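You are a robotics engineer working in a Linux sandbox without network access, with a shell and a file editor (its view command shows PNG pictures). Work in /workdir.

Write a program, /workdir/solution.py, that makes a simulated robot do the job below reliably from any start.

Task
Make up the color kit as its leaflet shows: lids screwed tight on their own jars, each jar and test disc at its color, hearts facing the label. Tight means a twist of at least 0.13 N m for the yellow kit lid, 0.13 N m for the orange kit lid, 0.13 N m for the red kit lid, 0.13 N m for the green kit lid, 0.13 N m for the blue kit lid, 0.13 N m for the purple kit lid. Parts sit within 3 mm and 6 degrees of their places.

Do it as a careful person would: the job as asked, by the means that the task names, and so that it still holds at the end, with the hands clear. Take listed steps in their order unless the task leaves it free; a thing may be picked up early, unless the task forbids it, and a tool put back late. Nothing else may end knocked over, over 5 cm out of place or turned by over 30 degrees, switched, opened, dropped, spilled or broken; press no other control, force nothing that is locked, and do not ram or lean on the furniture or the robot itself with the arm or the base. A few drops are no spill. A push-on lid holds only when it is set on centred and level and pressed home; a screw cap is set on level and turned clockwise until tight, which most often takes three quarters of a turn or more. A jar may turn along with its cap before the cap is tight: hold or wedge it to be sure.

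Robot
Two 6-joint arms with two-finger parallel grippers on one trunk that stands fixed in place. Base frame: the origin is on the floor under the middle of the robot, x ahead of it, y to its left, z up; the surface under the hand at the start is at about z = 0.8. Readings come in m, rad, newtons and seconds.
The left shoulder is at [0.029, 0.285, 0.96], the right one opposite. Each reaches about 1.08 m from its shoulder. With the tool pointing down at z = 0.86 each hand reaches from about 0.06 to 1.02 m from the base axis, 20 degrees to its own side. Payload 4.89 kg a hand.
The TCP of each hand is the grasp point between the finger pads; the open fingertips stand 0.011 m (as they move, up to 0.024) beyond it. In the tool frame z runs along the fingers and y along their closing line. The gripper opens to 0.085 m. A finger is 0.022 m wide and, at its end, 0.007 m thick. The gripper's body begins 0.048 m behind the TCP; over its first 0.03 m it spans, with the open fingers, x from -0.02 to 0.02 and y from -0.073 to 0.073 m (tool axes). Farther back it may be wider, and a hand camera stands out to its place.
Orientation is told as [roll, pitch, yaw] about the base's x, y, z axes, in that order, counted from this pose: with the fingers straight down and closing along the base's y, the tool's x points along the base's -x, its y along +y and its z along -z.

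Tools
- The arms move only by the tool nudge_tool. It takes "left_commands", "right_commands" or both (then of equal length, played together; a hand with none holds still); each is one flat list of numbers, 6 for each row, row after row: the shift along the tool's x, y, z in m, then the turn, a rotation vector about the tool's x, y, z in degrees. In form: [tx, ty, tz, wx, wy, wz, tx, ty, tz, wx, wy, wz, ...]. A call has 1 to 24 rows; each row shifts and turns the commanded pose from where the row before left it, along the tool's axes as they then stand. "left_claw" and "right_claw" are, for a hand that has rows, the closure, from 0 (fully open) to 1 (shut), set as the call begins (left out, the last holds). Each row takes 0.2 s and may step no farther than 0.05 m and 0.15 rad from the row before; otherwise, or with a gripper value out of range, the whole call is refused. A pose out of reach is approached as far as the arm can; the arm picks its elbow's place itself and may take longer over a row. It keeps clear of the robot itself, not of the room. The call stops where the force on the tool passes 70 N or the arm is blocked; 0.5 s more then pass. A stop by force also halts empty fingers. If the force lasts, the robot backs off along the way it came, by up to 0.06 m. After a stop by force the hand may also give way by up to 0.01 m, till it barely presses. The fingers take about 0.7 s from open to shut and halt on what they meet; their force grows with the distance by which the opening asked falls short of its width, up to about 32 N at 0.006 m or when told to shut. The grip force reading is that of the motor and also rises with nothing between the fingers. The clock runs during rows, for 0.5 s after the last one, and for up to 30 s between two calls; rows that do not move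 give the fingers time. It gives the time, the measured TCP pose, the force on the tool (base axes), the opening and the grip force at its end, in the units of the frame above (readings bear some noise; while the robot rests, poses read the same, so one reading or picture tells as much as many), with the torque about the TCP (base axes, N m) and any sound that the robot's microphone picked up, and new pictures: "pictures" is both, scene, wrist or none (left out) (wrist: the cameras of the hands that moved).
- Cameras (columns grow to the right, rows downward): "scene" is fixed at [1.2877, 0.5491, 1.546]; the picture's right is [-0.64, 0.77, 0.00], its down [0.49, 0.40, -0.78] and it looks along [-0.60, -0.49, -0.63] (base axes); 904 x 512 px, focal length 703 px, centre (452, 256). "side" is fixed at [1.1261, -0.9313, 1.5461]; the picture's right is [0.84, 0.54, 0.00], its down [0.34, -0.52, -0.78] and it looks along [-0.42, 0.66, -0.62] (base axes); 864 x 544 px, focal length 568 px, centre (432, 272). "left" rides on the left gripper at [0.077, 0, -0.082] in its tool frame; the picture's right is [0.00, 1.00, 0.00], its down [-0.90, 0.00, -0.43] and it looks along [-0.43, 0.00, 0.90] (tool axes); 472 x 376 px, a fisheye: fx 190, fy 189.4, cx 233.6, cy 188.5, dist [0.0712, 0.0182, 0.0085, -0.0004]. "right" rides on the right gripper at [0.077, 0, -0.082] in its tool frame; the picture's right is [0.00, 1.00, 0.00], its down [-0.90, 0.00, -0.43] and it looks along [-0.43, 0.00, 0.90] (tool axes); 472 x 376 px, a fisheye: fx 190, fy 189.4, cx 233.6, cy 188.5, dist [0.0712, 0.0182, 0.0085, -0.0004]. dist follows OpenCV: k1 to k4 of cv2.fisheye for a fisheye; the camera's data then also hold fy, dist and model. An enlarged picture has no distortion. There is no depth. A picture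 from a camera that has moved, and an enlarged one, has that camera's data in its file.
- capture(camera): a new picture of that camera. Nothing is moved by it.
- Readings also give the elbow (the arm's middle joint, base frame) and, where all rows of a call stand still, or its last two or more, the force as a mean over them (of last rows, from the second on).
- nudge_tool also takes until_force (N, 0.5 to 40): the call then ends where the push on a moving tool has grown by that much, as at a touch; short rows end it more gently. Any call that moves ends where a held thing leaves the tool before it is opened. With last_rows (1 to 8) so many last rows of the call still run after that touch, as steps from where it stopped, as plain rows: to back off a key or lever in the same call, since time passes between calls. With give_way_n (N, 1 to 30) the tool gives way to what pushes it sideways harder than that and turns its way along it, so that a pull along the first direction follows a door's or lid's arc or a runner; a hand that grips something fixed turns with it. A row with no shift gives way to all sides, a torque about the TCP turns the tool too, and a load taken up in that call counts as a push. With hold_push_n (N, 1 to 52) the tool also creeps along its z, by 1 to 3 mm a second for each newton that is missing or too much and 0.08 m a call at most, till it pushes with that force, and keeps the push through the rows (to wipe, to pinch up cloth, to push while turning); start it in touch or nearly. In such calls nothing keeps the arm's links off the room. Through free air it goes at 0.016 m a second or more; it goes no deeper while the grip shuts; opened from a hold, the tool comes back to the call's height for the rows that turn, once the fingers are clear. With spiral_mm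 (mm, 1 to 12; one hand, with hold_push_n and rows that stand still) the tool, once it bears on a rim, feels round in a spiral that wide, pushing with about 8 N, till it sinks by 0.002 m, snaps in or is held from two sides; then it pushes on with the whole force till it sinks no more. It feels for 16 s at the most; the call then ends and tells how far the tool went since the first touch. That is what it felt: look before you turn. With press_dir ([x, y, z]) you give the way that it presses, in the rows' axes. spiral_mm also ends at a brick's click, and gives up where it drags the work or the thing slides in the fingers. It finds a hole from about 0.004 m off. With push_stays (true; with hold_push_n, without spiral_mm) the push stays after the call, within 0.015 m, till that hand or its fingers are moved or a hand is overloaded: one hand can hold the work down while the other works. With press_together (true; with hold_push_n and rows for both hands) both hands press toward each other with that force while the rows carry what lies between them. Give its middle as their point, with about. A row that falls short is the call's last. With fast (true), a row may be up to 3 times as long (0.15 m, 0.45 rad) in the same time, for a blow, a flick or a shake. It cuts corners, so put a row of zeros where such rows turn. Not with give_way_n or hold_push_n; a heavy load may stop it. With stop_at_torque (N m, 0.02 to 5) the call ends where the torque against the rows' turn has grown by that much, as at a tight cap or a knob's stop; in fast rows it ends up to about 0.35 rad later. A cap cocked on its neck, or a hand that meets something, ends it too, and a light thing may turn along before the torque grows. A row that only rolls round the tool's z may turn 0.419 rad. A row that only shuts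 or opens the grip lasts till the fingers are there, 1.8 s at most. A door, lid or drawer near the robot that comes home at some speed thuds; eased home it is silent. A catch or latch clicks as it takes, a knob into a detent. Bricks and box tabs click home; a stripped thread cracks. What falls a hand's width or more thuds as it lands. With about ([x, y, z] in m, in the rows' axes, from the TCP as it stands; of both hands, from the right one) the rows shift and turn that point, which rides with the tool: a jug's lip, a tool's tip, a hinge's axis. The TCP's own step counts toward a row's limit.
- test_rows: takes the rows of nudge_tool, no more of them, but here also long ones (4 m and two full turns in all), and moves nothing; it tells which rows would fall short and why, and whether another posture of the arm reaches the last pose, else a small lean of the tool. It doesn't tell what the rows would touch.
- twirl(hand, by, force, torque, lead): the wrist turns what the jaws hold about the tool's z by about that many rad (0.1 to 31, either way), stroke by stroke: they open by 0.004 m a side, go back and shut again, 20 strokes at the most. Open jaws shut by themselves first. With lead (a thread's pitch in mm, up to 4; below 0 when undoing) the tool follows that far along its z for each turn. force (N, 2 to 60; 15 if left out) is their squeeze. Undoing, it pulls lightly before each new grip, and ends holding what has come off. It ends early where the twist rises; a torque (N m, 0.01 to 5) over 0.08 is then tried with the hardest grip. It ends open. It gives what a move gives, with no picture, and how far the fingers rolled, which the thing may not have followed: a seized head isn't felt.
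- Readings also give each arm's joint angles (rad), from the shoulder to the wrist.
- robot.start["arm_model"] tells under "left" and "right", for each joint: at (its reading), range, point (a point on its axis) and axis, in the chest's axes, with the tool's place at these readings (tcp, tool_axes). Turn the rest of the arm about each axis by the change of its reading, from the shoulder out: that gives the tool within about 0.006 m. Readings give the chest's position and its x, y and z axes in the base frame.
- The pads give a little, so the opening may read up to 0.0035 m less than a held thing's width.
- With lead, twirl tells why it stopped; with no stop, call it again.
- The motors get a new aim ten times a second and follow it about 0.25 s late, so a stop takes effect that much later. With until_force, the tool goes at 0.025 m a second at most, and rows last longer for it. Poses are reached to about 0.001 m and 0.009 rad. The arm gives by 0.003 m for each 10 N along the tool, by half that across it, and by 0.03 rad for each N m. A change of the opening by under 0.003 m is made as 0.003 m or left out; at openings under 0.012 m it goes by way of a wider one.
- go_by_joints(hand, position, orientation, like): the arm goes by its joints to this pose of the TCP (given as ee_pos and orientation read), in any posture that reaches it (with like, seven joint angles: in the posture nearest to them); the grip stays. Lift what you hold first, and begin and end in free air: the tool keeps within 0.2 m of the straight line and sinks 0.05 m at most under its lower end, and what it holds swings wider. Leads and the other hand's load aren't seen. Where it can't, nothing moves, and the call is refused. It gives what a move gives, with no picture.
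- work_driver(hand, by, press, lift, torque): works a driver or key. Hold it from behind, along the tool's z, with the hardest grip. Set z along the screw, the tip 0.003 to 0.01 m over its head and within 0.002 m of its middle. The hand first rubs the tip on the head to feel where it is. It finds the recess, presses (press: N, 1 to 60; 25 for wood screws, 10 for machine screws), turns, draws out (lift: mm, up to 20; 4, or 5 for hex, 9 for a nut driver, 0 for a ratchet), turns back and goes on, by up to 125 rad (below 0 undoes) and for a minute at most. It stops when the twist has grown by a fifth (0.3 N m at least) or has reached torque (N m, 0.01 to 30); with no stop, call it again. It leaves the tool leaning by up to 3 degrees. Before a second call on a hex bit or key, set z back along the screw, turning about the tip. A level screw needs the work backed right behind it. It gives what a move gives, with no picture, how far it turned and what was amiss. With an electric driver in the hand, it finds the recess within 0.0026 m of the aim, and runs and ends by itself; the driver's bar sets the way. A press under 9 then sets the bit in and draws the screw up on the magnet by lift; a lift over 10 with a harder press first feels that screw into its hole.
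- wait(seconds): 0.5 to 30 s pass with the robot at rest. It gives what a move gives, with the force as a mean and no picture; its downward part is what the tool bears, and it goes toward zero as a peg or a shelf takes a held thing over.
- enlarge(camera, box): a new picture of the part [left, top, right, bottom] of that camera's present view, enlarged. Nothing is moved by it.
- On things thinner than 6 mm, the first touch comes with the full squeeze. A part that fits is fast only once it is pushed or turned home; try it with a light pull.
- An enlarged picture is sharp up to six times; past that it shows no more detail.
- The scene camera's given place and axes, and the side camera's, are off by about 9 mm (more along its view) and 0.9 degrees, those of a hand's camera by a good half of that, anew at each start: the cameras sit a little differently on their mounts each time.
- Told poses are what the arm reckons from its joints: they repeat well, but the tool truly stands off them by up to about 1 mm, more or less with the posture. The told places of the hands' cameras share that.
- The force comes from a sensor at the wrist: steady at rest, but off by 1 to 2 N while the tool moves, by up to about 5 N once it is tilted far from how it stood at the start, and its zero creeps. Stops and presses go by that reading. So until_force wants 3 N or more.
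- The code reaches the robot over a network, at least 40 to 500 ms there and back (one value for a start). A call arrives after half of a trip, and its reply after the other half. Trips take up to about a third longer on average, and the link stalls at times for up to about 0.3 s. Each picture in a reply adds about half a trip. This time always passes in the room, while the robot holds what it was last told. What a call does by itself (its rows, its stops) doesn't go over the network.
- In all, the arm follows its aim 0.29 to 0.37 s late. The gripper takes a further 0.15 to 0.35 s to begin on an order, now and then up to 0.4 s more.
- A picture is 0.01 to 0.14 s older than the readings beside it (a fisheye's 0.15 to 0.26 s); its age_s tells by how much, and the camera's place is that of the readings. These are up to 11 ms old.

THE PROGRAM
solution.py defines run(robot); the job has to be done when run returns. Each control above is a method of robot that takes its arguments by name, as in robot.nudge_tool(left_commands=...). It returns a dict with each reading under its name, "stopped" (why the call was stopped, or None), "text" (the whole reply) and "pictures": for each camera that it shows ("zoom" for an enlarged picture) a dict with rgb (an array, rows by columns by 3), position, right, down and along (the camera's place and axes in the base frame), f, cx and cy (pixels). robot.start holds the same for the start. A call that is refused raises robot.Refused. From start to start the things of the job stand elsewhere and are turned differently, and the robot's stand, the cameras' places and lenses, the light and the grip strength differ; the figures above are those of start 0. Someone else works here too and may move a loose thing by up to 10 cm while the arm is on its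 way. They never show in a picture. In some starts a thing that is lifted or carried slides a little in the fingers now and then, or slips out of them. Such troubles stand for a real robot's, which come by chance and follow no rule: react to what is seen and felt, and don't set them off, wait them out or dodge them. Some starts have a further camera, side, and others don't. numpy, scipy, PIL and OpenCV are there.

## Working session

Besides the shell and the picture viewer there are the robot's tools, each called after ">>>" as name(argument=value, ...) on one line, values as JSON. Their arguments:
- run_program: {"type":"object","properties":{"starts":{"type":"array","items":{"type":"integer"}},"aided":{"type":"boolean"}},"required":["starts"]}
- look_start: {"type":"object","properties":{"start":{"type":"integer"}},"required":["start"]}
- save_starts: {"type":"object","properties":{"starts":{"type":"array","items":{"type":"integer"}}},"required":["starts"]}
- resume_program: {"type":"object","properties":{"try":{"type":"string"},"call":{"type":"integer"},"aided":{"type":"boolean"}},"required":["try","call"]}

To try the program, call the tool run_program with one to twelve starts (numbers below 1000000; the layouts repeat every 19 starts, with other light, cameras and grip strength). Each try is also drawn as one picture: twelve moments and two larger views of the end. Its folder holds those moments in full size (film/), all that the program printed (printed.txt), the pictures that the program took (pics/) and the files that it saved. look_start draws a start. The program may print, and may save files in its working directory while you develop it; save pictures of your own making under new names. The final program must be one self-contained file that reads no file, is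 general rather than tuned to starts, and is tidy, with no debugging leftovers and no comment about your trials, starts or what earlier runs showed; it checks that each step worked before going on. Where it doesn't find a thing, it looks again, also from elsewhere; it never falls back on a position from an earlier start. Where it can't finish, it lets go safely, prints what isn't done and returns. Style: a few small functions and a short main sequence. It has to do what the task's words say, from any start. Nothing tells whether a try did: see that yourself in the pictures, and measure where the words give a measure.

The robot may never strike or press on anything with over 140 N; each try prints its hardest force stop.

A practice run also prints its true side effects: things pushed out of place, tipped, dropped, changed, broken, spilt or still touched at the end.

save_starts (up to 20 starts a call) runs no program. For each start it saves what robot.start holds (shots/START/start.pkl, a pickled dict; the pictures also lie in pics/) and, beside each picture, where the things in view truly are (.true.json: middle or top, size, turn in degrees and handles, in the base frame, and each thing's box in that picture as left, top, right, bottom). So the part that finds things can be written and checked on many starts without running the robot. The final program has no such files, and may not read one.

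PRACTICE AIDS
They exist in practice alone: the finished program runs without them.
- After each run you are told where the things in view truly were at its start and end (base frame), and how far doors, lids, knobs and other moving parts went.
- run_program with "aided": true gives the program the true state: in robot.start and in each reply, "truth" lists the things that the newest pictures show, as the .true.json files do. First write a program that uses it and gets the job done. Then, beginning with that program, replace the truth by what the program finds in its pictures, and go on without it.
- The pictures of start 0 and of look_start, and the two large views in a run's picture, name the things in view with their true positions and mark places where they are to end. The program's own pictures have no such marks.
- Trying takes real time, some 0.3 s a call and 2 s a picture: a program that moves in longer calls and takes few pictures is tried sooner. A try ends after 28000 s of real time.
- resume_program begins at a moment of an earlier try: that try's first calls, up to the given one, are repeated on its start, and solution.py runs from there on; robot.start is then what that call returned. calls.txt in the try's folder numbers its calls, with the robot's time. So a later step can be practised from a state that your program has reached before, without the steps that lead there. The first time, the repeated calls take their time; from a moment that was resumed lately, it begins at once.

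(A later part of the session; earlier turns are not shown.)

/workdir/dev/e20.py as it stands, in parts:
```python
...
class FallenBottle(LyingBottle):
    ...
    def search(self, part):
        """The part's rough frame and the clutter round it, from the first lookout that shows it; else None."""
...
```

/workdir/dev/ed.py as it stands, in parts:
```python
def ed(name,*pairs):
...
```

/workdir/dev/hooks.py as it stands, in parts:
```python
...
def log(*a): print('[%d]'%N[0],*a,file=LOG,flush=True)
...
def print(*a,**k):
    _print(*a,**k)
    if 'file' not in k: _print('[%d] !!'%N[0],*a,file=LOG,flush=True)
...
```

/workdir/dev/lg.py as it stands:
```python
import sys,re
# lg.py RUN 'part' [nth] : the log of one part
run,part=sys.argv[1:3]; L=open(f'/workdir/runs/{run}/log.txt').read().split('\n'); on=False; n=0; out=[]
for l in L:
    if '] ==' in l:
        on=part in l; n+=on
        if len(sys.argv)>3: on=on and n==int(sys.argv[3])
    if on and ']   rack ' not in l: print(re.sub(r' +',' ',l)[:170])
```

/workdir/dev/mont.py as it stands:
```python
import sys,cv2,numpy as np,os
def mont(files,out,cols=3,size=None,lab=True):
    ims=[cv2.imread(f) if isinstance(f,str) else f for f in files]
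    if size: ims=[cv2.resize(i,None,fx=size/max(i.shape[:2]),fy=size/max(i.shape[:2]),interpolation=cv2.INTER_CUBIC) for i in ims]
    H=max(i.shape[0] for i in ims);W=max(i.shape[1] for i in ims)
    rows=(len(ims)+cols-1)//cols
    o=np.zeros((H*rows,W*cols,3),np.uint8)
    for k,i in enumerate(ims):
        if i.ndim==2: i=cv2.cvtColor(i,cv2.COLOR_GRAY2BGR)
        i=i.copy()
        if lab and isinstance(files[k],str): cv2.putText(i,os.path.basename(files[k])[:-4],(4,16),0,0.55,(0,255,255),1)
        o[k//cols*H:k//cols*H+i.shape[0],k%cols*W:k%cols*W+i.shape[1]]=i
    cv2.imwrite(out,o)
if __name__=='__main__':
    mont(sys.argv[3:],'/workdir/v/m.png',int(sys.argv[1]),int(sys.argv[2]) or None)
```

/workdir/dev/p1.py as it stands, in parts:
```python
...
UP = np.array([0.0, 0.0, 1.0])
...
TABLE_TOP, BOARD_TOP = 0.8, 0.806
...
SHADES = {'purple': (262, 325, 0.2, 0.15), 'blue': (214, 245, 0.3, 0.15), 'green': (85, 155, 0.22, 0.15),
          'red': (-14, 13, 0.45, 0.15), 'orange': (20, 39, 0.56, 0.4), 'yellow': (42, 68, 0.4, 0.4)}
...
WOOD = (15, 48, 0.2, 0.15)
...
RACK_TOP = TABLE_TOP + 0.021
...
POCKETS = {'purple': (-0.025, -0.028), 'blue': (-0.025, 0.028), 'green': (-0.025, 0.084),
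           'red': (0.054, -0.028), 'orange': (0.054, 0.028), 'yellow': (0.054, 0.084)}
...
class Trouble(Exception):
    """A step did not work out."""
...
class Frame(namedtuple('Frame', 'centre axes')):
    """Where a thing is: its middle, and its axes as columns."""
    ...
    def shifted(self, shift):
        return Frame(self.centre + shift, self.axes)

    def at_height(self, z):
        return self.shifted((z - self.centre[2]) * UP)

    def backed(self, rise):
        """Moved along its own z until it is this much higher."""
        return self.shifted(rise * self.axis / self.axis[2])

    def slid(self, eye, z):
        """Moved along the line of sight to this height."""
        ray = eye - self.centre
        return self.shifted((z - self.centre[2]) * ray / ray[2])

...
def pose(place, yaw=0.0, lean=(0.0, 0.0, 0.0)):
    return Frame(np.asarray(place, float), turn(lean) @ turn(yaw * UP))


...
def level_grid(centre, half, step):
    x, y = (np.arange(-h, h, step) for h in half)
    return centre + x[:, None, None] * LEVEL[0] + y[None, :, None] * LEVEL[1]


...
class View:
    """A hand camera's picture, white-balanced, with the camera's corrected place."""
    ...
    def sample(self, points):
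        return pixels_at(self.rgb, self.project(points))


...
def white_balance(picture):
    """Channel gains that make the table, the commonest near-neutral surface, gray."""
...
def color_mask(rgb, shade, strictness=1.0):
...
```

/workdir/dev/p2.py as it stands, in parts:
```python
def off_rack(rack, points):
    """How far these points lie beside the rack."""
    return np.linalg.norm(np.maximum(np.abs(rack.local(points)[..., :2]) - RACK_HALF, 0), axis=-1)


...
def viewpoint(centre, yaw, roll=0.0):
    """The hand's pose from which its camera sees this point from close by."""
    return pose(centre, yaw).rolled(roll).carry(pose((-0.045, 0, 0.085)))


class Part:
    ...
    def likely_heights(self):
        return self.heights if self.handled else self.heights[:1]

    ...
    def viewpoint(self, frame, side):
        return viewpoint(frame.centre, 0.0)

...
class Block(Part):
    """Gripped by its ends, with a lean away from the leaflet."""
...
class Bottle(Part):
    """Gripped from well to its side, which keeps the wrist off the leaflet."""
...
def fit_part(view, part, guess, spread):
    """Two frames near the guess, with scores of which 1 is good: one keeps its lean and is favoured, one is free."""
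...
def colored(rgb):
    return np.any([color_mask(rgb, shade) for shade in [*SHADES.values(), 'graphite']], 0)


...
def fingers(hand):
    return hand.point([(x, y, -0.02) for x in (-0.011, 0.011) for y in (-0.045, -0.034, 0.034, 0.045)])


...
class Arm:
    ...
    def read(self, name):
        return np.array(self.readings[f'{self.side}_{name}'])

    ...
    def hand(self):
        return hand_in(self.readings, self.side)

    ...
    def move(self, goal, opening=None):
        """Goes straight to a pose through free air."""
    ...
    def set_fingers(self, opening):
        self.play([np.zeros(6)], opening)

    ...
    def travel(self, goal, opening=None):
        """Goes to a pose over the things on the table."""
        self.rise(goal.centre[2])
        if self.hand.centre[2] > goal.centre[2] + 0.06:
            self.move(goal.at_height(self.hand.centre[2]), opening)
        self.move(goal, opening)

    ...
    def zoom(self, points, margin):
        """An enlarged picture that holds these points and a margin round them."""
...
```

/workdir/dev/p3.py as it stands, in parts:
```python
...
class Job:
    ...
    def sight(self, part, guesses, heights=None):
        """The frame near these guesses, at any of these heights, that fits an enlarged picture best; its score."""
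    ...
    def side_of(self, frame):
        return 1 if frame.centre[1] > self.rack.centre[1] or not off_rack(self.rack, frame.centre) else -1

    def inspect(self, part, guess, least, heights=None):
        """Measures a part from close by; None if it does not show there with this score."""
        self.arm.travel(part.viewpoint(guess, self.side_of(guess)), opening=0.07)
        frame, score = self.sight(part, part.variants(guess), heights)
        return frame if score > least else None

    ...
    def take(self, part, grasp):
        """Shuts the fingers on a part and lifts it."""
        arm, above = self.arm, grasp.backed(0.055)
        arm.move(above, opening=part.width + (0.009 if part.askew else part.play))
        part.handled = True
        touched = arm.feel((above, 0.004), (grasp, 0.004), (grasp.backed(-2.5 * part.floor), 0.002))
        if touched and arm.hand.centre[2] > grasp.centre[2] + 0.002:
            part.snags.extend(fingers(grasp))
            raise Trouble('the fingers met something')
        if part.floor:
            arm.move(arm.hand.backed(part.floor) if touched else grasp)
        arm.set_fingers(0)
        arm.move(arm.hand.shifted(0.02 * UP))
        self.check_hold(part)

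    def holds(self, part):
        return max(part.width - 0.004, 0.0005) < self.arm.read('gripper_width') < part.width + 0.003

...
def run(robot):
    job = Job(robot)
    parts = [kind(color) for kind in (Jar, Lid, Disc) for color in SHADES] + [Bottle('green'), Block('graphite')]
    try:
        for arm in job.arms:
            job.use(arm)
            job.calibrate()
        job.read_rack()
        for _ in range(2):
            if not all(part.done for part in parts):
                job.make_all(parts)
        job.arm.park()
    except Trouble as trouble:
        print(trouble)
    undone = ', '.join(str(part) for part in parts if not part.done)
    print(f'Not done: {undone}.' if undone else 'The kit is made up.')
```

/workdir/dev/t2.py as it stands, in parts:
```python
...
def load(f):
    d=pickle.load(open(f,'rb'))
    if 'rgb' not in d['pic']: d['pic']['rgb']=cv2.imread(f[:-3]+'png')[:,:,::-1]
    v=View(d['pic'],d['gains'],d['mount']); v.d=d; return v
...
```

View /workdir/v/m.png

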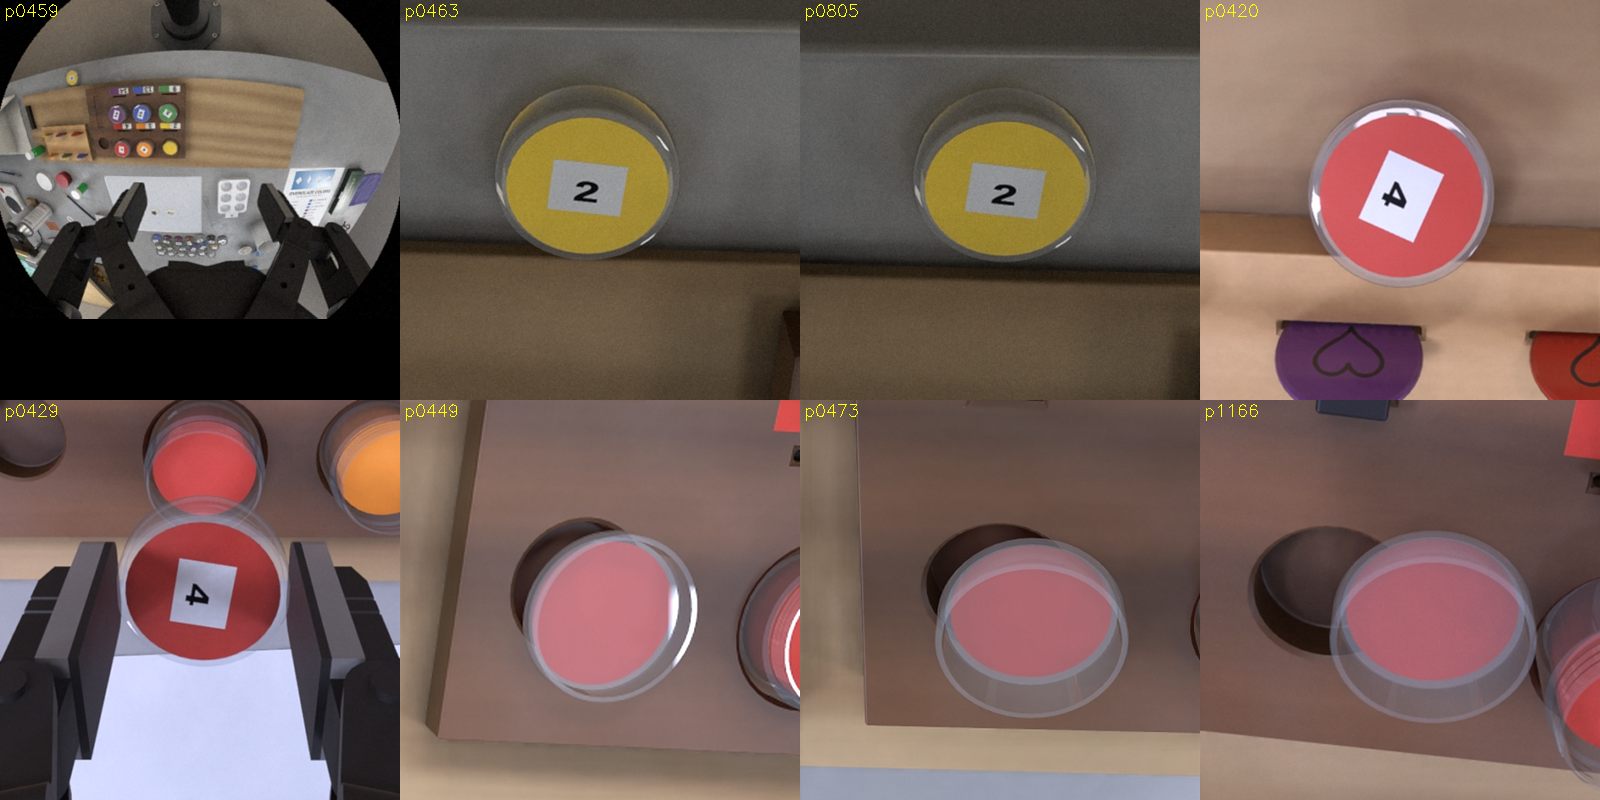

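```bash
cd /workdir/runs; ls -d 0[12]*_start* | tr '\n' ' '; echo; for d in 017* 018* 019* 020* 021* 022*; do [ -f $d/log.txt ] || continue; python3 - $d <<'E'
import sys,re
d=sys.argv[1]; L=open(d+'/log.txt').read().split('\n'); part=None; out=[]
for i,l in enumerate(L):
    m=re.search(r'\] == (\w+ \w+)',l)
    if m: part=m.group(1)
    if 'left the tool' in l and re.search(r' w 0\.0(0[01]\d*)? ',l) or 'left the tool' in l and 'hold' not in l and '[4]' not in l and '[25' not in l and '[40' not in l:
        m=re.search(r'^\[(\d+)\].*?\[([-\d.]+), ([-\d.]+), ([-\d.]+)\] y.* w ([\d.]+) (row \d+)',l)
        if m: out.append('%s@%s z%s w%s %s'%(part,m.group(1),m.group(4),m.group(5),m.group(6)))
if out: print(d,'; '.join(out)[:600])
E
done
```

```text
010_start2 011_start0 011_start10 011_start15 011_start6 012_start0 012_start6 013_start0 013_start6 014_start6 015_start0 016_start0 017_start1 017_start4 017_start5 017_start7 018_start13 018_start14 018_start18 018_start4 018_start7 018_start8 019_start21 019_start22 019_start24 019_start26 019_start27 019_start28 019_start30 019_start31 019_start34 019_start35 019_start36 019_start42 020_start19 020_start20 020_start25 020_start29 020_start32 020_start33 020_start37 020_start41 020_start45 020_start48 020_start50 020_start53 021_start48 021_start50 022_start39 022_start44 022_start47 022_start51 022_start52 022_start54 022_start56 022_start60 022_start64 022_start67 022_start69 022_start72 
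017_start1 blue lid@340 z906.4 w0.0241 row 2; red lid@461 z904.4 w0.0241 row 2
017_start4 purple lid@249 z906.4 w0.0239 row 2; green lid@371 z907.7 w0.0239 row 2; orange lid@552 z906.0 w0.0245 row 2; graphite block@992 z929.7 w0.0 row 6
017_start5 blue lid@314 z907.0 w0.0218 row 2; green lid@369 z907.3 w0.0224 row 2
017_start7 green lid@360 z904.5 w0.024 row 2; red lid@428 z906.4 w0.0249 row 2; orange lid@494 z905.4 w0.024 row 2; yellow lid@629 z906.0 w0.0244 row 2
018_start4 green disc@106 z903.6 w0.0 row 6; red disc@178 z868.9 w0.0 row 2
018_start7 graphite block@215 z854.6 w0.0 row 8
019_start21 purple lid@218 z906.9 w0.0221 row 2; blue lid@280 z906.3 w0.024 row 2; green lid@326 z905.2 w0.024 row 2; yellow lid@512 z906.3 w0.024 row 2
019_start22 purple lid@216 z906.1 w0.0248 row 2; green lid@320 z906.7 w0.0232 row 2; orange lid@448 z905.8 w0.0235 row 2; yellow lid@496 z906.2 w0.0243 row 2
019_start24 purple lid@241 z906.8 w0.0252 row 2; yellow lid@494 z906.3 w0.0228 row 2
019_start26 purple lid@228 z897.6 w0.0236 row 2; blue lid@286 z904.9 w0.0236 row 2; green lid@333 z903.7 w0.024 row 2; red lid@397 z877.6 w0.024 row 1; yellow lid@496 z902.2 w0.0236 row 2
019_start27 purple lid@228 z905.5 w0.0238 row 2; blue lid@286 z903.4 w0.0246 row 2; red lid@388 z904.4 w0.0238 row 2
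019_start28 purple lid@215 z904.9 w0.024 row 2; blue lid@272 z904.8 w0.0227 row 2; green lid@319 z905.9 w0.0248 row 2; red lid@388 z909.3 w0.024 row 2
019_start30 purple lid@221 z905.6 w0.0237 row 2; blue lid@277 z905.9 w0.024 row 2; green lid@323 z906.7 w0.024 row 2
019_start31 blue lid@327 z905.6 w0.0223 row 2; yellow lid@470 z904.3 w0.0238 row 2
019_start34 yellow jar@170 z862.4 w0.0 row 2; green lid@346 z905.1 w0.024 row 2; orange lid@458 z904.3 w0.0255 row 2; green disc@608 z867.2 w0.0 row 2
019_start35 orange lid@462 z905.9 w0.0245 row 2
019_start36 purple lid@218 z906.5 w0.0236 row 2; green lid@320 z906.7 w0.0248 row 2; orange lid@427 z906.2 w0.024 row 2; yellow lid@474 z905.1 w0.024 row 2
019_start42 purple lid@217 z906.7 w0.0244 row 2; green lid@325 z906.7 w0.024 row 2; red lid@396 z904.9 w0.0188 row 2; red lid@411 z889.6 w0.0244 row 2; orange lid@449 z906.2 w0.0236 row 2; yellow lid@499 z906.3 w0.024 row 2
020_start19 red lid@383 z913.4 w0.0252 row 2; orange lid@427 z906.0 w0.024 row 2; yellow lid@476 z904.9 w0.0228 row 2
020_start20 purple lid@233 z904.8 w0.0244 row 2; blue lid@293 z906.1 w0.024 row 2; green lid@339 z905.4 w0.0244 row 2; red lid@394 z904.8 w0.0248 row 2; orange lid@460 z904.3 w0.024 row 2; orange lid@475 z914.6 w0.0248 row 2
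020_start25 blue lid@273 z906.1 w0.0239 row 2; green lid@319 z906.5 w0.0239 row 2; orange lid@438 z905.5 w0.0236 row 2; green disc@571 z870.7 w0.0 row 2
020_start29 purple lid@227 z905.9 w0.0236 row 2; red lid@382 z905.9 w0.0244 row 2; red lid@390 z912.1 w0.0236 row 2; yellow lid@485 z906.0 w0.024 row 2
020_start32 purple jar@49 z897.4 w0.0072 row 7; purple lid@222 z852.4 w0.0 row 2; purple lid@249 z908.4 w0.0 row 2; purple lid@267 z904.8 w0.0241 row 2; orange lid@485 z905.2 w0.0252 row 2; purple disc@566 z870.5 w0.0 row 2
020_start33 purple lid@211 z906.9 w0.0232 row 2; green lid@312 z905.5 w0.0228 row 2; orange lid@422 z907.1 w0.024 row 2
020_start37 purple lid@219 z905.5 w0.0239 row 2; blue lid@276 z904.9 w0.0239 row 2; orange lid@438 z902.8 w0.0236 row 2; yellow lid@485 z903.7 w0.0243 row 2; blue disc@559 z870.6 w0.0 row 2; purple disc@1021 z872.0 w0.0 row 2
020_start41 purple lid@218 z905.5 w0.024 row 2; blue lid@291 z903.0 w0.024 row 2; green lid@323 z904.4 w0.024 row 2; red lid@377 z906.3 w0.024 row 2; red lid@385 z911.8 w0.0243 row 2; orange lid@436 z904.3 w0.0243 row 2
020_start45 purple lid@279 z906.2 w0.024 row 2; blue lid@336 z905.6 w0.024 row 2; red lid@440 z907.3 w0.024 row 2; yellow lid@543 z904.6 w0.0231 row 2
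020_start48 green lid@315 z905.8 w0.0244 row 2; red lid@367 z905.0 w0.0237 row 2; orange lid@424 z905.7 w0.0237 row 2; green disc@556 z865.9 w0.0 row 11
020_start50 blue lid@302 z905.0 w0.0241 row 2; orange lid@458 z904.6 w0.0241 row 2; yellow disc@689 z869.9 w0.0 row 2
020_start53 blue jar@76 z876.8 w0.0 row 7; purple lid@224 z905.0 w0.0236 row 2; blue lid@282 z904.6 w0.0236 row 2; green lid@331 z905.2 w0.0244 row 2; red lid@387 z904.1 w0.0236 row 2; orange lid@445 z903.9 w0.0244 row 2; yellow lid@491 z904.7 w0.0244 row 2
021_start48 purple disc@153 z920.3 w0.0 row 9
021_start50 purple lid@119 z905.5 w0.0241 row 2
022_start39 blue jar@73 z898.4 w0.0 row 4; red lid@402 z910.7 w0.0 row 4; green bottle@1380 z920.5 w0.0 row 3
022_start44 yellow lid@468 z850.7 w0.0 row 2; yellow lid@488 z850.6 w0.0 row 2; yellow lid@508 z850.0 w0.0 row 2
022_start52 green disc@530 z870.6 w0.0 row 2
022_start69 red disc@594 z920.0 w0.0 row 2
```

```bash
cd /workdir; python3 dev/lg.py 022_start52 'green disc' 1 | head -40; echo; python3 dev/lg.py 022_start69 'red disc' 1| head -30; echo;  python3 dev/lg.py 022_start60 'purple disc' 1| head -30
```

```text
[517] == green disc clock 1012.7 real 2429
[522] sight 2.4 [597.0, -225.8, 826.8] y179.7 t5.5 roll 1.8 lean -5.2 
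[523] sight 0.1 [703.3, -213.0, 826.7] y-109.5 t0.2 roll 0.0 lean 0.2 
[526] sight 2.5 [596.8, -226.0, 826.8] y179.4 t4.8 roll -0.0 lean -4.8 
[528] l [4] [598.8, -210.5, 850.8] y89.7 t34.8 F [0.2, 3.0, 0.5] Tz 0.0 w 0.0136 
[529] l [] [598.9, -210.5, 850.9] y89.7 t34.8 F [0.5, 2.9, 0.7] Tz 0.01 w 0.0016 
[530] l [] [598.8, -210.4, 870.6] y89.7 t34.8 F [0.4, 2.8, 0.1] Tz -0.04 w 0.0 row 2 (): the held thing left the tool; 
[531] !! green disc: not in the fingers
[532] l [] [598.8, -210.4, 870.5] y89.7 t34.8 F [0.1, 2.8, 0.2] Tz -0.02 w 0.014 
[537] sight 0.0 [614.2, 90.6, 827.7] y91.8 t0.0 roll -0.0 lean -0.0 
[537] seated green disc False None
[542] sight 2.9 [598.2, -225.5, 826.7] y178.8 t2.0 roll 2.0 lean 0.1 
[543] sight 0.2 [704.0, -213.8, 826.7] y-107.9 t8.6 roll 0.8 lean 8.5 
[546] sight 3.1 [598.0, -226.0, 826.7] y178.3 t2.1 roll 2.0 lean 0.5 
[548] l [4] [598.3, -210.8, 850.3] y88.6 t35.2 F [0.2, 2.9, 0.5] Tz -0.01 w 0.0145 
[549] l [] [598.5, -210.7, 850.3] y88.6 t35.2 F [1.0, 2.6, 0.7] Tz 0.03 w 0.0016 
[550] grasp left [598.4, -210.8, 849.5] y88.3 t35.0 reach 0.73
[553] rack_stands True
[554] l [4] [629.1, 90.7, 851.9] y1.9 t32.5 F [-0.1, 1.3, 2.1] Tz 0.13 w 0.0016 row 19 (): F by as much as was asked; th 
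[554] insert True
[555] l [] [629.0, 90.7, 851.9] y1.9 t32.5 F [-0.1, 1.1, 1.7] Tz 0.11 w 0.0108 
[560] sight 1.9 [613.0, 92.3, 827.6] y91.5 t8.0 roll -8.0 lean -0.3 
[560] seated green disc True [ 1.5 1.2 -0.1]

[576] == red disc clock 982.2 real 2443
[581] sight 1.2 [698.8, -68.8, 826.7] y178.7 t8.4 roll 0.2 lean -8.4 
[582] sight 0.1 [802.4, -180.9, 826.7] y168.6 t0.2 roll 0.0 lean -0.2 
[583] sight 0.3 [851.0, -182.6, 826.8] y-172.9 t8.5 roll -0.8 lean -8.4 
[586] sight 2.5 [697.6, -68.6, 826.8] y178.2 t7.7 roll -6.0 lean -4.8 
[588] l [4] [699.8, -55.5, 851.2] y88.1 t29.0 F [-0.4, 0.3, 1.3] Tz 0.0 w 0.0139 
[589] l [] [699.9, -55.5, 851.3] y88.2 t29.0 F [-0.3, 0.2, 1.3] Tz 0.02 w 0.0017 
[590] grasp left [699.3, -56.0, 851.1] y88.2 t29.0 reach 0.74
[593] rack_stands False
[594] l [] [704.5, 94.0, 920.0] y87.7 t35.1 F [0.0, -0.1, 1.0] Tz -0.06 w 0.0 row 2 (): the held thing left the tool; 
[599] l [] [704.6, 80.6, 900.2] y88.2 t35.3 F [-0.3, 0.1, 0.9] Tz -0.01 w 0.0108 
[600] !! red disc: not in the fingers
[601] l [] [704.8, 95.3, 920.4] y88.2 t35.3 F [-0.2, -0.4, 1.0] Tz -0.03 w 0.0139 
[605] sight 1.1 [701.7, 64.7, 827.6] y179.4 t8.3 roll 0.1 lean -8.3 
[605] seated red disc True [ 1.9 1.4 -0.1]
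[610] sight 1.2 [701.8, 64.9, 827.6] y179.2 t8.5 roll 0.1 lean -8.5 
[610] seated red disc True [ 1.9 0.8 -0.1]

[526] == purple disc clock 934.8 real 2354
[534] sight 2.7 [597.1, -263.7, 826.7] y177.7 t7.1 roll 0.2 lean 7.1 
[537] sight 3.0 [597.3, -263.8, 826.7] y176.5 t6.9 roll 0.1 lean 6.9 
[539] l [4] [597.1, -248.3, 850.2] y86.4 t35.2 F [0.0, -0.6, 0.7] Tz 0.01 w 0.014 
[540] l [] [597.1, -248.3, 850.3] y86.4 t35.2 F [-0.1, -0.3, 1.0] Tz 0.03 w 0.0016 
[541] grasp left [596.5, -248.6, 849.5] y86.5 t35.0 reach 0.76
[544] rack_stands True
[545] l [4] [527.7, -46.3, 851.5] y85.9 t34.8 F [0.0, -0.4, 1.2] Tz 0.03 w 0.0016 row 18 (): F by as much as was asked; th 
[545] insert True
[546] l [] [527.9, -46.3, 851.4] y85.6 t35.0 F [0.3, -0.4, 0.8] Tz 0.0 w 0.0108 
[551] sight 1.6 [526.1, -61.1, 827.5] y176.0 t1.5 roll 0.0 lean -1.5 
[551] seated purple disc True [ 1.7 -1.1 -0.2]
```

```bash
cd /workdir; python3 dev/lg.py 021_start48 'purple disc' 1 | head -24; ls runs/021_start48/film runs/018_start4/film; grep -n -i 'disc' runs/021_start48/printed.txt | head; cat dev/x21.py; head -c 1500 runs/021_start48/calls.txt | head -5
```

```text
[137] == purple disc clock 231.4 real 558
[141] sight 2.8 [584.2, -172.8, 826.7] y-179.8 t6.4 roll 0.2 lean 6.4 
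[144] sight 3.1 [583.4, -172.6, 826.7] y179.9 t7.0 roll 0.0 lean 7.0 
[146] l [4] [581.5, -157.2, 850.5] y89.8 t35.2 F [0.9, -0.1, -1.3] Tz -0.03 w 0.0141 
[147] l [] [581.6, -157.2, 850.5] y89.8 t35.2 F [1.0, 0.0, -1.1] Tz -0.04 w 0.0015 
[148] grasp left [581.6, -157.4, 849.5] y89.9 t35.0 reach 0.68
[151] rack_stands False
[153] l [] [609.0, 82.9, 920.3] y1.4 t0.4 F [0.3, 0.2, -0.2] Tz 0.02 w 0.0 row 9 (): the held thing left the tool; 
[157] l [] [510.5, 39.9, 900.2] y91.2 t35.2 F [1.6, 0.1, -1.2] Tz -0.09 w 0.0107 
[158] !! purple disc: not in the fingers
[159] l [] [509.7, 53.2, 919.7] y91.2 t35.3 F [1.0, -0.5, -1.7] Tz -0.05 w 0.0141 
[163] sight 0.0 [511.6, 25.1, 827.7] y-178.4 t0.0 roll -0.0 lean -0.0 
[163] seated purple disc False None
[168] sight 0.2 [499.8, 2.5, 826.7] y-177.0 t0.1 roll 0.0 lean 0.1 
[169] sight 0.1 [557.7, 21.4, 826.7] y-65.4 t0.2 roll 0.0 lean 0.2 
[170] sight 0.3 [614.4, 69.4, 826.6] y-122.5 t0.0 roll 0.0 lean 0.0 
[175] sight 0.2 [498.6, 3.7, 826.7] y0.6 t0.0 roll -0.0 lean -0.0 
[176] sight 0.1 [545.8, 33.4, 826.8] y-4.4 t5.0 roll 0.2 lean 5.0 
[177] sight 0.1 [623.5, 75.2, 826.7] y-90.0 t8.3 roll 0.7 lean 8.3 
[183] sight 0.1 [621.1, 87.2, 826.7] y-161.9 t0.0 roll -0.0 lean -0.0 
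[184] sight 0.2 [550.5, 11.4, 826.7] y92.3 t8.5 roll -1.6 lean 8.4 
[185] sight 0.1 [497.7, 24.2, 826.7] y169.2 t0.3 roll 0.0 lean 0.3 
[188] sight 0.1 [622.2, 93.9, 826.7] y-174.4 t0.2 roll 0.0 lean -0.2 
[189] sight 0.0 [499.6, 30.4, 826.8] y2.5 t0.1 roll 0.0 lean -0.1 
runs/018_start4/film:
00_0s.png
01_27s.png
02_50s.png
03_89s.png
04_115s.png
05_150s.png
06_191s.png
07_245s.png
08_307s.png
09_429s.png
10_534s.png
11_635s.png

runs/021_start48/film:
00_0s.png
01_28s.png
02_66s.png
03_90s.png
04_115s.png
05_175s.png
06_219s.png
07_309s.png
08_381s.png
09_474s.png
10_654s.png
11_723s.png
1:purple disc: not in the fingers
2:purple disc: not found
3:purple disc: not found
5:['purple disc']

def run(robot):
    job = Job(robot)
    parts = [Jar('purple'), Jar('green'), Lid('purple'), Disc('purple'), Bottle('green'), Block('graphite')]
    for arm in job.arms:
        job.use(arm)
        job.calibrate()
    job.read_rack()
    job.make_all(parts)
    job.arm.park()
    print([str(p) for p in parts if not p.done])
1 1.6 s nudge_tool
2 4.1 s nudge_tool
3 4.2 s capture
4 6.9 s nudge_tool
5 7.0 s enlarge
```

```bash
cd /workdir; ls runs/018_start4/p01[0-3]*.png | head -20; ls runs/021_start48/p01[5-9]*.png | head -20; ls dev/x*.py; sed -n 1,40p dev/t26.py
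```

```text
runs/018_start4/p0102.png
runs/018_start4/p0105.png
runs/018_start4/p0112.png
runs/018_start4/p0114.png
runs/018_start4/p0117.png
runs/018_start4/p0118.png
runs/018_start4/p0119.png
runs/018_start4/p0123.png
runs/018_start4/p0124.png
runs/018_start4/p0125.png
runs/018_start4/p0130.png
runs/018_start4/p0131.png
runs/018_start4/p0132.png
runs/018_start4/p0134.png
runs/018_start4/p0135.png
runs/018_start4/p0136.png
runs/021_start48/p0151.png
runs/021_start48/p0155.png
runs/021_start48/p0161.png
runs/021_start48/p0163.png
runs/021_start48/p0167.png
runs/021_start48/p0168.png
runs/021_start48/p0169.png
runs/021_start48/p0170.png
runs/021_start48/p0174.png
runs/021_start48/p0175.png
runs/021_start48/p0176.png
runs/021_start48/p0177.png
runs/021_start48/p0182.png
runs/021_start48/p0183.png
runs/021_start48/p0184.png
runs/021_start48/p0185.png
runs/021_start48/p0187.png
runs/021_start48/p0188.png
runs/021_start48/p0189.png
runs/021_start48/p0190.png
dev/x1.py
dev/x18.py
dev/x2.py
dev/x21.py
dev/x3.py
from t25 import *
A=pickle.load(open('/workdir/v/steps19.pkl','rb'))
H=[a for a in A if a[0]=='held' and 'jar' in a[2]]
def expected(v):
    h=hand_in(v.d['readings'],v.d['side']); return h.carry(Jar.grips[0].inverse())
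if __name__=='__main__':
  ims=[]; E=[]
  for i,(k,f,p,s,c,t) in enumerate(H):
    v=load(f); T=tr(v,tname(p)); g=expected(v)
    if T: E.append(np.r_[(c-T['centre'])*1000,(g.centre-T['centre'])*1000,t,T['tilt']])
    if i%10==3:
        im=np.ascontiguousarray((v.rgb[:,:,::-1]*255).astype(np.uint8)); draw(im,v,Jar.held_outline,Jar('red').seen_from(pose(T['centre']),v.eye.centre),(0,255,255)); ims.append(im)
  E=np.array(E); print('mean',E.mean(0).round(1),'sd',E.std(0).round(1),'max',np.abs(E-E.mean(0)).max(0).round(1)); print(np.sort(E[:,6]).round()[-20:],np.sort(E[:,7])[-8:])
  mont(ims[:8],'/workdir/v/m.png',4,380)
```

```bash
cd /workdir; R=runs; python3 dev/mont.py 3 530 $R/021_start48/p0155.png $R/021_start48/p0167.png $R/021_start48/p0174.png $R/018_start4/p0112.png $R/018_start4/p0117.png $R/018_start4/p0123.png
```

```text
(no output)
```

View /workdir/v/m.png

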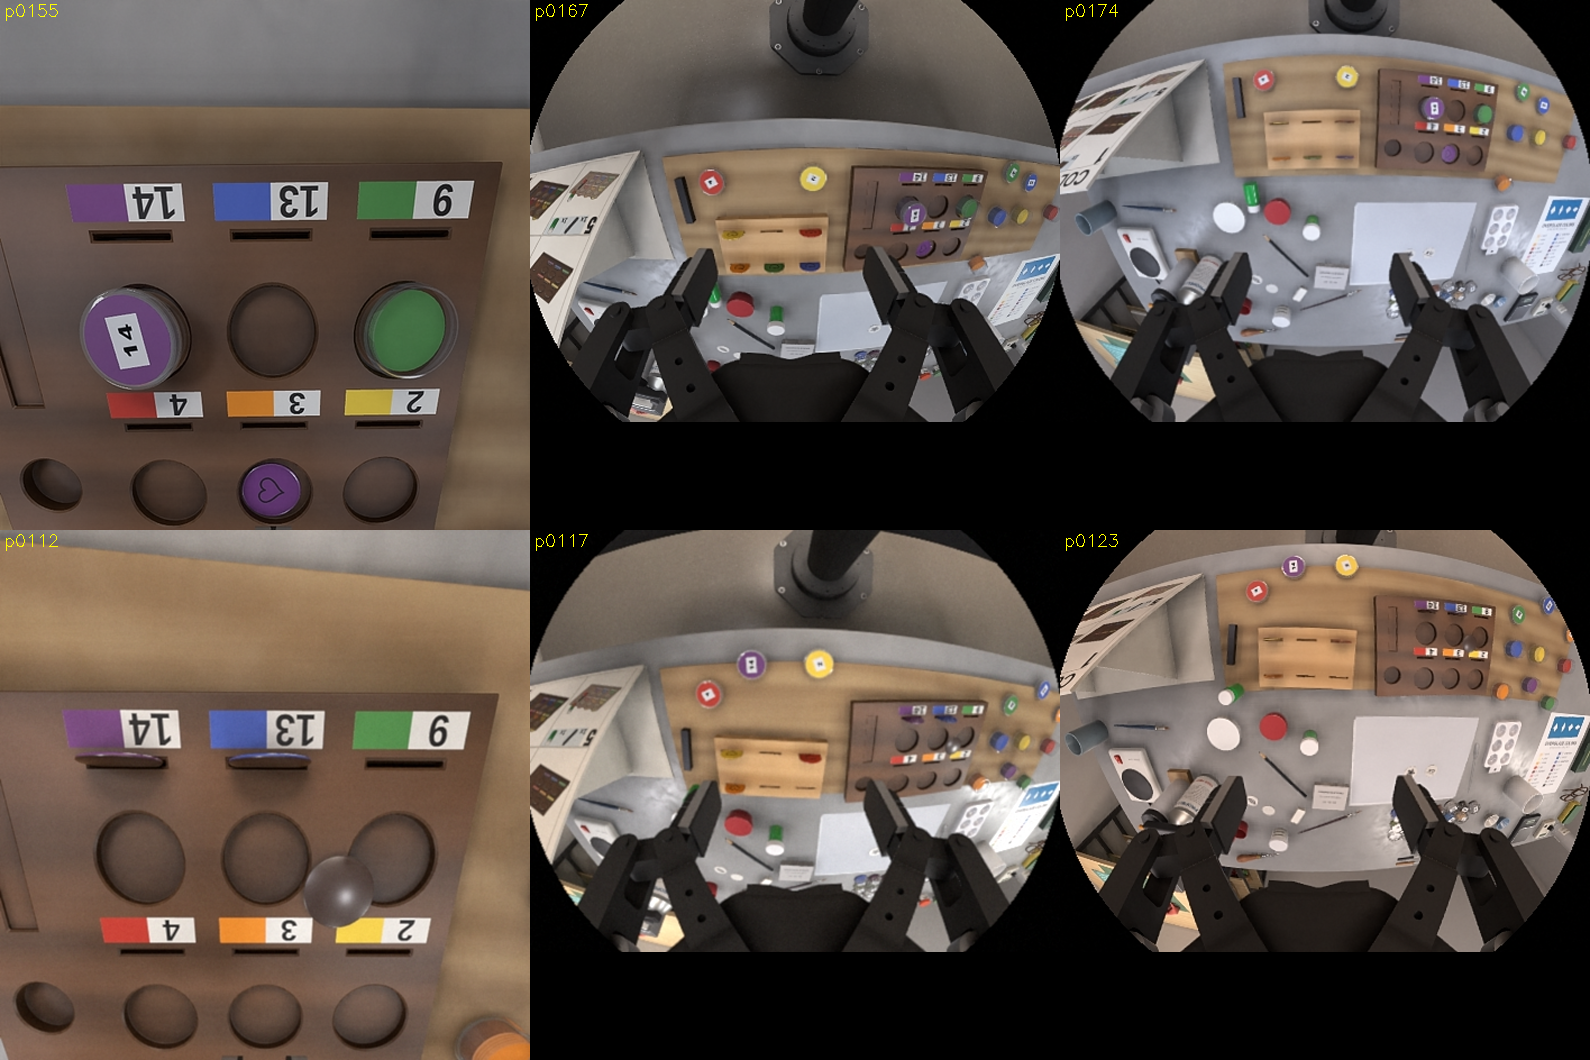

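```bash
cd /workdir/dev; cat > t50.py <<'E'
import re,glob,collections,pickle
C=collections.Counter(); F=[]
for d in sorted(glob.glob('/workdir/runs/022_*')):
    part=None
    for l in open(d+'/log.txt'):
        m=re.search(r'\] == (\w+) (\w+)',l)
        if m: part=m.groups()
        m=re.search(r'^\[(\d+)\]\s+rack_stands (\w+)',l)
        if m:
            C[(part if part[1]=='disc' else part[1],m.group(2))]+=1
            F.append((d+'/p%04d.png'%int(m.group(1)),part,m.group(2)))
for k in sorted(C,key=str): print(k,C[k])
pickle.dump(F,open('/workdir/v/stands.pkl','wb'))
print(' '.join(f for f,p,r in F if r=='False' and p[1]=='disc')[:1500])
E
python3 t50.py; cat t2.py | head -30
```

```text
('block', 'True') 12
('bottle', 'False') 26
('bottle', 'True') 2
('jar', 'False') 2
('jar', 'True') 79
('lid', 'True') 72
(('blue', 'disc'), 'True') 12
(('green', 'disc'), 'True') 12
(('orange', 'disc'), 'False') 1
(('orange', 'disc'), 'True') 11
(('purple', 'disc'), 'True') 12
(('red', 'disc'), 'False') 11
(('red', 'disc'), 'True') 1
(('yellow', 'disc'), 'False') 1
(('yellow', 'disc'), 'True') 11
/workdir/runs/022_start39/p0672.png /workdir/runs/022_start44/p0596.png /workdir/runs/022_start47/p0611.png /workdir/runs/022_start51/p0592.png /workdir/runs/022_start52/p0576.png /workdir/runs/022_start54/p0604.png /workdir/runs/022_start56/p0612.png /workdir/runs/022_start60/p0616.png /workdir/runs/022_start60/p0668.png /workdir/runs/022_start64/p0607.png /workdir/runs/022_start69/p0593.png /workdir/runs/022_start69/p0626.png /workdir/runs/022_start72/p0617.png
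import sys,pickle; sys.path.insert(0,'/workdir/dev')
src=''.join(open(f'/workdir/dev/{n}.py').read() for n in('p1','p2','p3')); exec(src)
np.set_printoptions(suppress=True,linewidth=200)
def load(f):
    d=pickle.load(open(f,'rb'))
    if 'rgb' not in d['pic']: d['pic']['rgb']=cv2.imread(f[:-3]+'png')[:,:,::-1]
    v=View(d['pic'],d['gains'],d['mount']); v.d=d; return v
if __name__=='__main__':
  for f in ('011_start6/lsurvey','011_start6/rsurvey','011_start10/rsurvey','011_start10/lsurvey'):
    v=load(f'/workdir/runs/{f}.pkl'); r=spot_rack(v); print(f,r.centre)
    for part in [Jar(c) for c in HUES]+[Disc('red'),Disc('green'),Block('graphite'),Bottle('green')]:
        print('  ',part,[((p.centre-r.centre)[:2]*1000).round().astype(int).tolist() for p in candidates(v,r,part)])
```

```bash
cd /workdir; python3 - <<'E'
import pickle,subprocess
F=pickle.load(open('/workdir/v/stands.pkl','rb'))
fs=[f for f,p,r in F if r=='False' and p==('red','disc')][:3]+[f for f,p,r in F if r=='True' and p==('orange','disc')][:1]+[f for f,p,r in F if r=='True' and p==('purple','disc')][:1]+[f for f,p,r in F if r=='False' and p[1]=='bottle'][-3:]
subprocess.run(['python3','dev/mont.py','4','400']+fs)
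E
```

```text
(no output)
```

View /workdir/v/m.png

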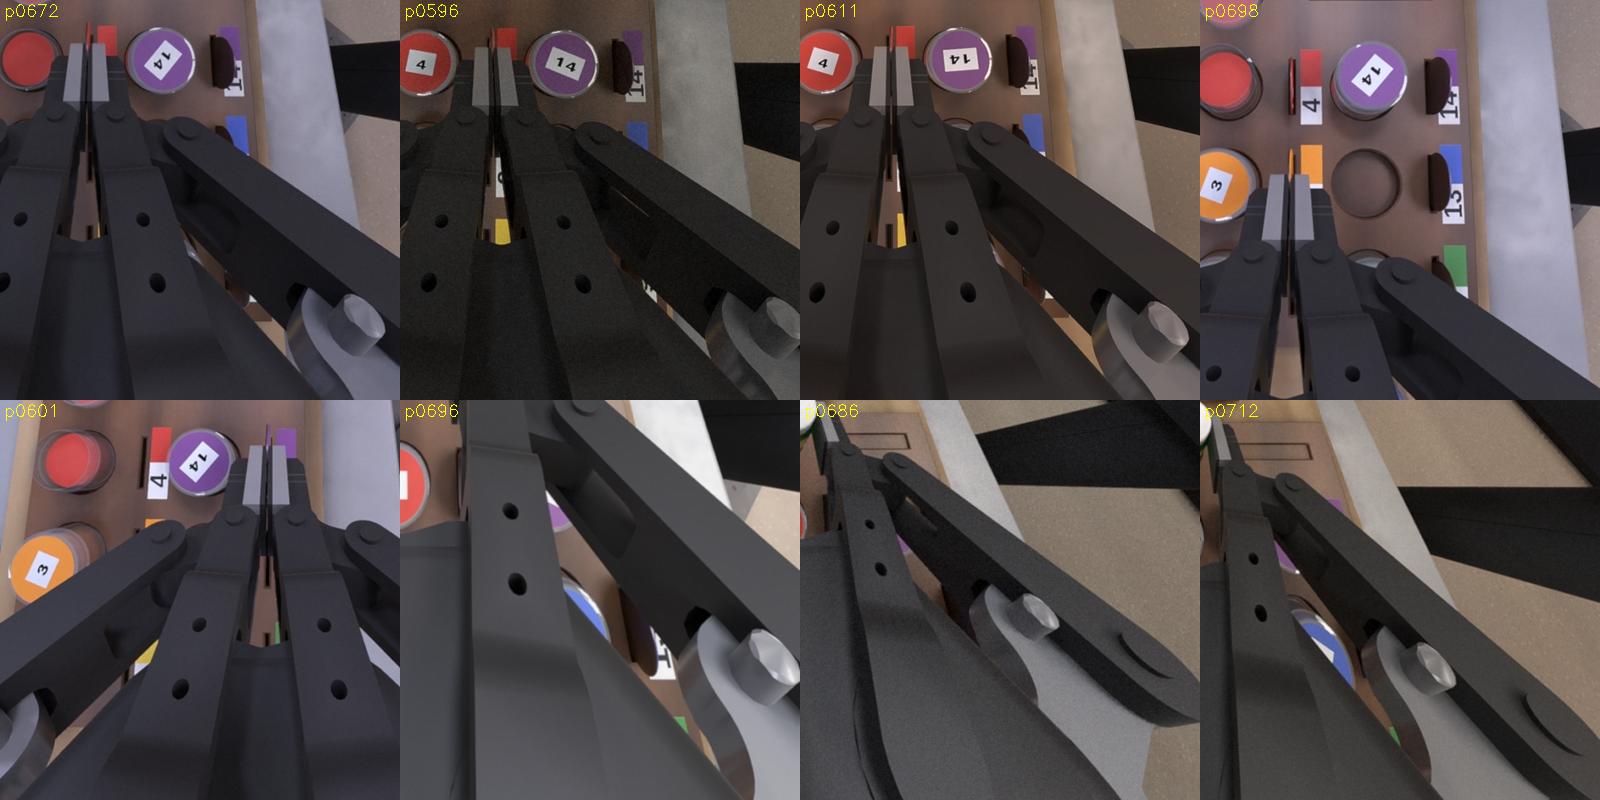

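```bash
cd /workdir/dev; cat ed.py; python3 - <<'E'
from ed import ed
ed('p1', '''def facing(axis, toward):''', '''def crossing_height(eye, point, other_eye, other_point):
    """The height at which the line of sight to one point passes nearest to that to the other."""
    rays = np.c_[point - eye, other_eye - other_point]
    return eye[2] + rays[2, 0] * np.linalg.lstsq(rays, other_eye - eye, rcond=None)[0][0]


def facing(axis, toward):''')
ed('p2', '''    taken = colored(view.sample(points))
    if off_rack(rack, frame.centre):
        taken |= off_rack(rack, points) == 0
    return list(points[taken & (np.linalg.norm((points - frame.centre)[..., :2], axis=-1) > 0.032)])
''','''    taken, away = colored(view.sample(points)), np.linalg.norm((points - frame.centre)[..., :2], axis=-1)
    if off_rack(rack, frame.centre):
        board = color_mask(view.sample(points + (BOARD_TOP - RACK_TOP) * UP), WOOD)
        beside_board = board[(away > 0.025) & (away < 0.032)].mean() < 0.35
        taken |= (off_rack(rack, points) == 0) | board & beside_board
    return list(points[taken & (away > 0.032)])
''',
'''    """Points of the things that stand round a part."""''','''    """Points of the things that stand round a part; for a part on the bare table, the board is one of them."""''',
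'''        self.gains, self.mount = white_balance(self.first_picture), np.zeros(6)
''','''        self.gains, self.mount, self.view = white_balance(self.first_picture), np.zeros(6), None
''',
'''        return View(reply['pictures']['zoom'], self.gains, self.mount)''','''        self.view = View(reply['pictures']['zoom'], self.gains, self.mount)
        return self.view''')
ed('p3', '''        view, fits = self.arm.zoom(guesses[0].centre, part.margin), []
        for guess, z in itertools.product(guesses, heights or [guesses[0].centre[2]]):
            for frame, score in fit_part(view, part, guess.slid(view.eye.centre, z), part.spread):
''','''        view, fits = self.arm.zoom([guess.centre for guess in guesses], part.margin), []
        if heights:
            guesses = [guess.slid(view.eye.centre, z) for guess in guesses for z in heights]
        for guess in guesses:
            for frame, score in fit_part(view, part, guess, part.spread):
''',
'''    def look_out(self''','''    def measure(self, part, guess):
        """Measures a part that is to be taken. Where its height is open, a second line of sight fixes it."""
        heights = part.likely_heights()
        frame = self.inspect(part, guess, 0.8, heights)
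        if not frame or len(heights) == 1:
            return frame
        eye = self.arm.view.eye.centre
        self.arm.travel(viewpoint(frame.centre, 0.9 * self.side_of(frame)))
        again, score = self.sight(part, [frame.slid(eye, z) for z in heights])
        if score < part.faint:
            return frame
        return frame.slid(eye, crossing_height(eye, frame.centre, self.arm.view.eye.centre, again.centre))

    def look_out(self''',
'''            frame = self.inspect(part, rough, 0.8, part.likely_heights())
''','''            frame = self.measure(part, rough)
''',
'''        if touched and arm.hand.centre[2] > grasp.centre[2] + 0.002:
            part.snags.extend(fingers(grasp))
            raise''','''        part.snags.extend(fingers(grasp))
        if touched and arm.hand.centre[2] > grasp.centre[2] + 0.002:
            raise''')
E
grep -n 'snags' p2.py p3.py
```

```text
def ed(name,*pairs):
    p=f'/workdir/dev/{name}.py'; s=open(p).read()
    for a,b in zip(pairs[::2],pairs[1::2]):
        if isinstance(a,tuple):
            i=s.index(a[0]); j=s.index(a[1],i); s=s[:i]+b+s[j:]
        else:
            assert s.count(a)==1,(name,s.count(a),a); s=s.replace(a,b)
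    open(p,'w').write(s)
p2.py:38:        self.askew, self.snags = None, []
p3.py:153:        part.snags.extend(fingers(grasp))
p3.py:224:                self.transfer(part, best_grasp(grasps, obstacles + part.snags), part.held(frame, grip))
```

```bash
cd /workdir/dev; python3 - <<'E'
from ed import ed
ed('p3', ("        part.snags.extend(fingers(grasp))\n","        arm.move(arm.hand.shifted(0.02 * UP))"), '''        if not touched or arm.hand.centre[2] < grasp.centre[2] + 0.002:
            if part.floor:
                arm.move(arm.hand.backed(part.floor) if touched else grasp)
            arm.set_fingers(0)
        if not self.holds(part):
            part.snags.extend(fingers(grasp))
            raise Trouble('the fingers did not get it')
''',
'''    parts = [kind(color) for kind in (Jar, Lid, Disc) for color in SHADES] + [Bottle('green'), Block('graphite')]
''','''    far_row_first = sorted(POCKETS, key=lambda color: -POCKETS[color][0])
    parts = [*map(Jar, POCKETS), *map(Lid, POCKETS), *map(Disc, far_row_first), Bottle('green'), Block('graphite')]
''')
E
cat > t51.py <<'E'
from t2 import *
import re,glob,os
for d in sorted(glob.glob('/workdir/runs/022_*')):
    part=None; out=[]
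    for l in open(d+'/log.txt'):
        m=re.search(r'\] == (\w+) (\w+)',l)
        if m: part=m.groups()
        m=re.search(r'^\[(\d+)\]\s+sight ([\d.]+) \[(.*?)\]',l)
        if m and float(m.group(2))>1 and part[1] in('jar','lid'):
            n=int(m.group(1)); f=d+'/p%04d.pkl'%(n-1)
            if not os.path.exists(f): continue
            v=load(f)
            if 'dist' not in v.data: continue
            c=np.array(eval(m.group(3)))/1000; rack=Frame(*v.d['rack']); frame=pose(c)
            points = level_grid(frame.at_height(RACK_TOP).centre, (0.09, 0.09), 0.003); away=np.linalg.norm((points - frame.centre)[..., :2], axis=-1)
            board = color_mask(v.sample(points + (BOARD_TOP - RACK_TOP) * UP), WOOD)
            out.append('%s%s %.2f'%(part[0][0],part[1][0],board[(away > 0.025) & (away < 0.032)].mean()))
    print(d[-7:],' '.join(out))
E
python3 t51.py
```

```text
start39 pj 1.00 rj 1.00 oj 1.00 yj 1.00 pl 0.83 gl 0.53 rl 1.00 rl 0.94 ol 0.48 yl 0.82 bj 1.00 bj 1.00 bl 1.00
start44 pj 0.57 bj 1.00 rj 0.54 oj 0.46 yj 1.00 pl 0.69 bl 1.00 gl 0.65 rl 1.00 ol 0.27 yl 0.27 yl 0.17
start47 pj 0.56 rj 1.00 yj 1.00 pl 0.77 bl 1.00 gl 0.62 rl 1.00 ol 0.87 yl 0.79 yl 1.00
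start51 pj 0.43 rj 1.00 yj 1.00 pl 0.49 bl 0.61 gl 1.00 rl 0.98 ol 0.45 yl 0.54
start52 pj 1.00 pj 1.00 pj 0.93 bj 0.88 gj 0.71 rj 0.35 yj 1.00 bl 0.46 gl 1.00 rl 1.00 ol 0.80 yl 0.99 pj 1.00 pl 1.00
start54 pj 0.54 bj 1.00 rj 1.00 yj 1.00 yj 1.00 pl 1.00 bl 1.00 gl 0.46 rl 0.43 ol 1.00 yl 1.00
start56 pj 1.00 bj 0.96 gj 0.56 rj 0.65 oj 1.00 yj 1.00 pl 1.00 bl 0.68 gl 0.35 rl 1.00 ol 1.00 yl 0.87
start60 pj 1.00 bj 1.00 rj 0.33 oj 1.00 oj 1.00 yj 1.00 pl 1.00 bl 0.31 gl 1.00 rl 1.00 ol 0.44 yl 1.00
start64 pj 1.00 bj 1.00 rj 0.35 oj 1.00 yj 1.00 pl 1.00 bl 0.49 gl 0.79 rl 1.00 ol 0.25 yl 1.00
start67 pj 0.54 rj 0.57 oj 0.46 yj 1.00 pl 1.00 bl 1.00 gl 0.74 rl 1.00 ol 0.17 yl 1.00
start69 pj 0.51 bj 1.00 rj 0.73 oj 0.75 yj 1.00 pl 0.43 bl 1.00 gl 0.38 rl 1.00 ol 0.46 yl 1.00
start72 pj 0.65 bj 0.97 rj 1.00 oj 0.43 yj 1.00 pl 1.00 bl 0.31 gl 1.00 rl 1.00 ol 0.21 yl 1.00
```

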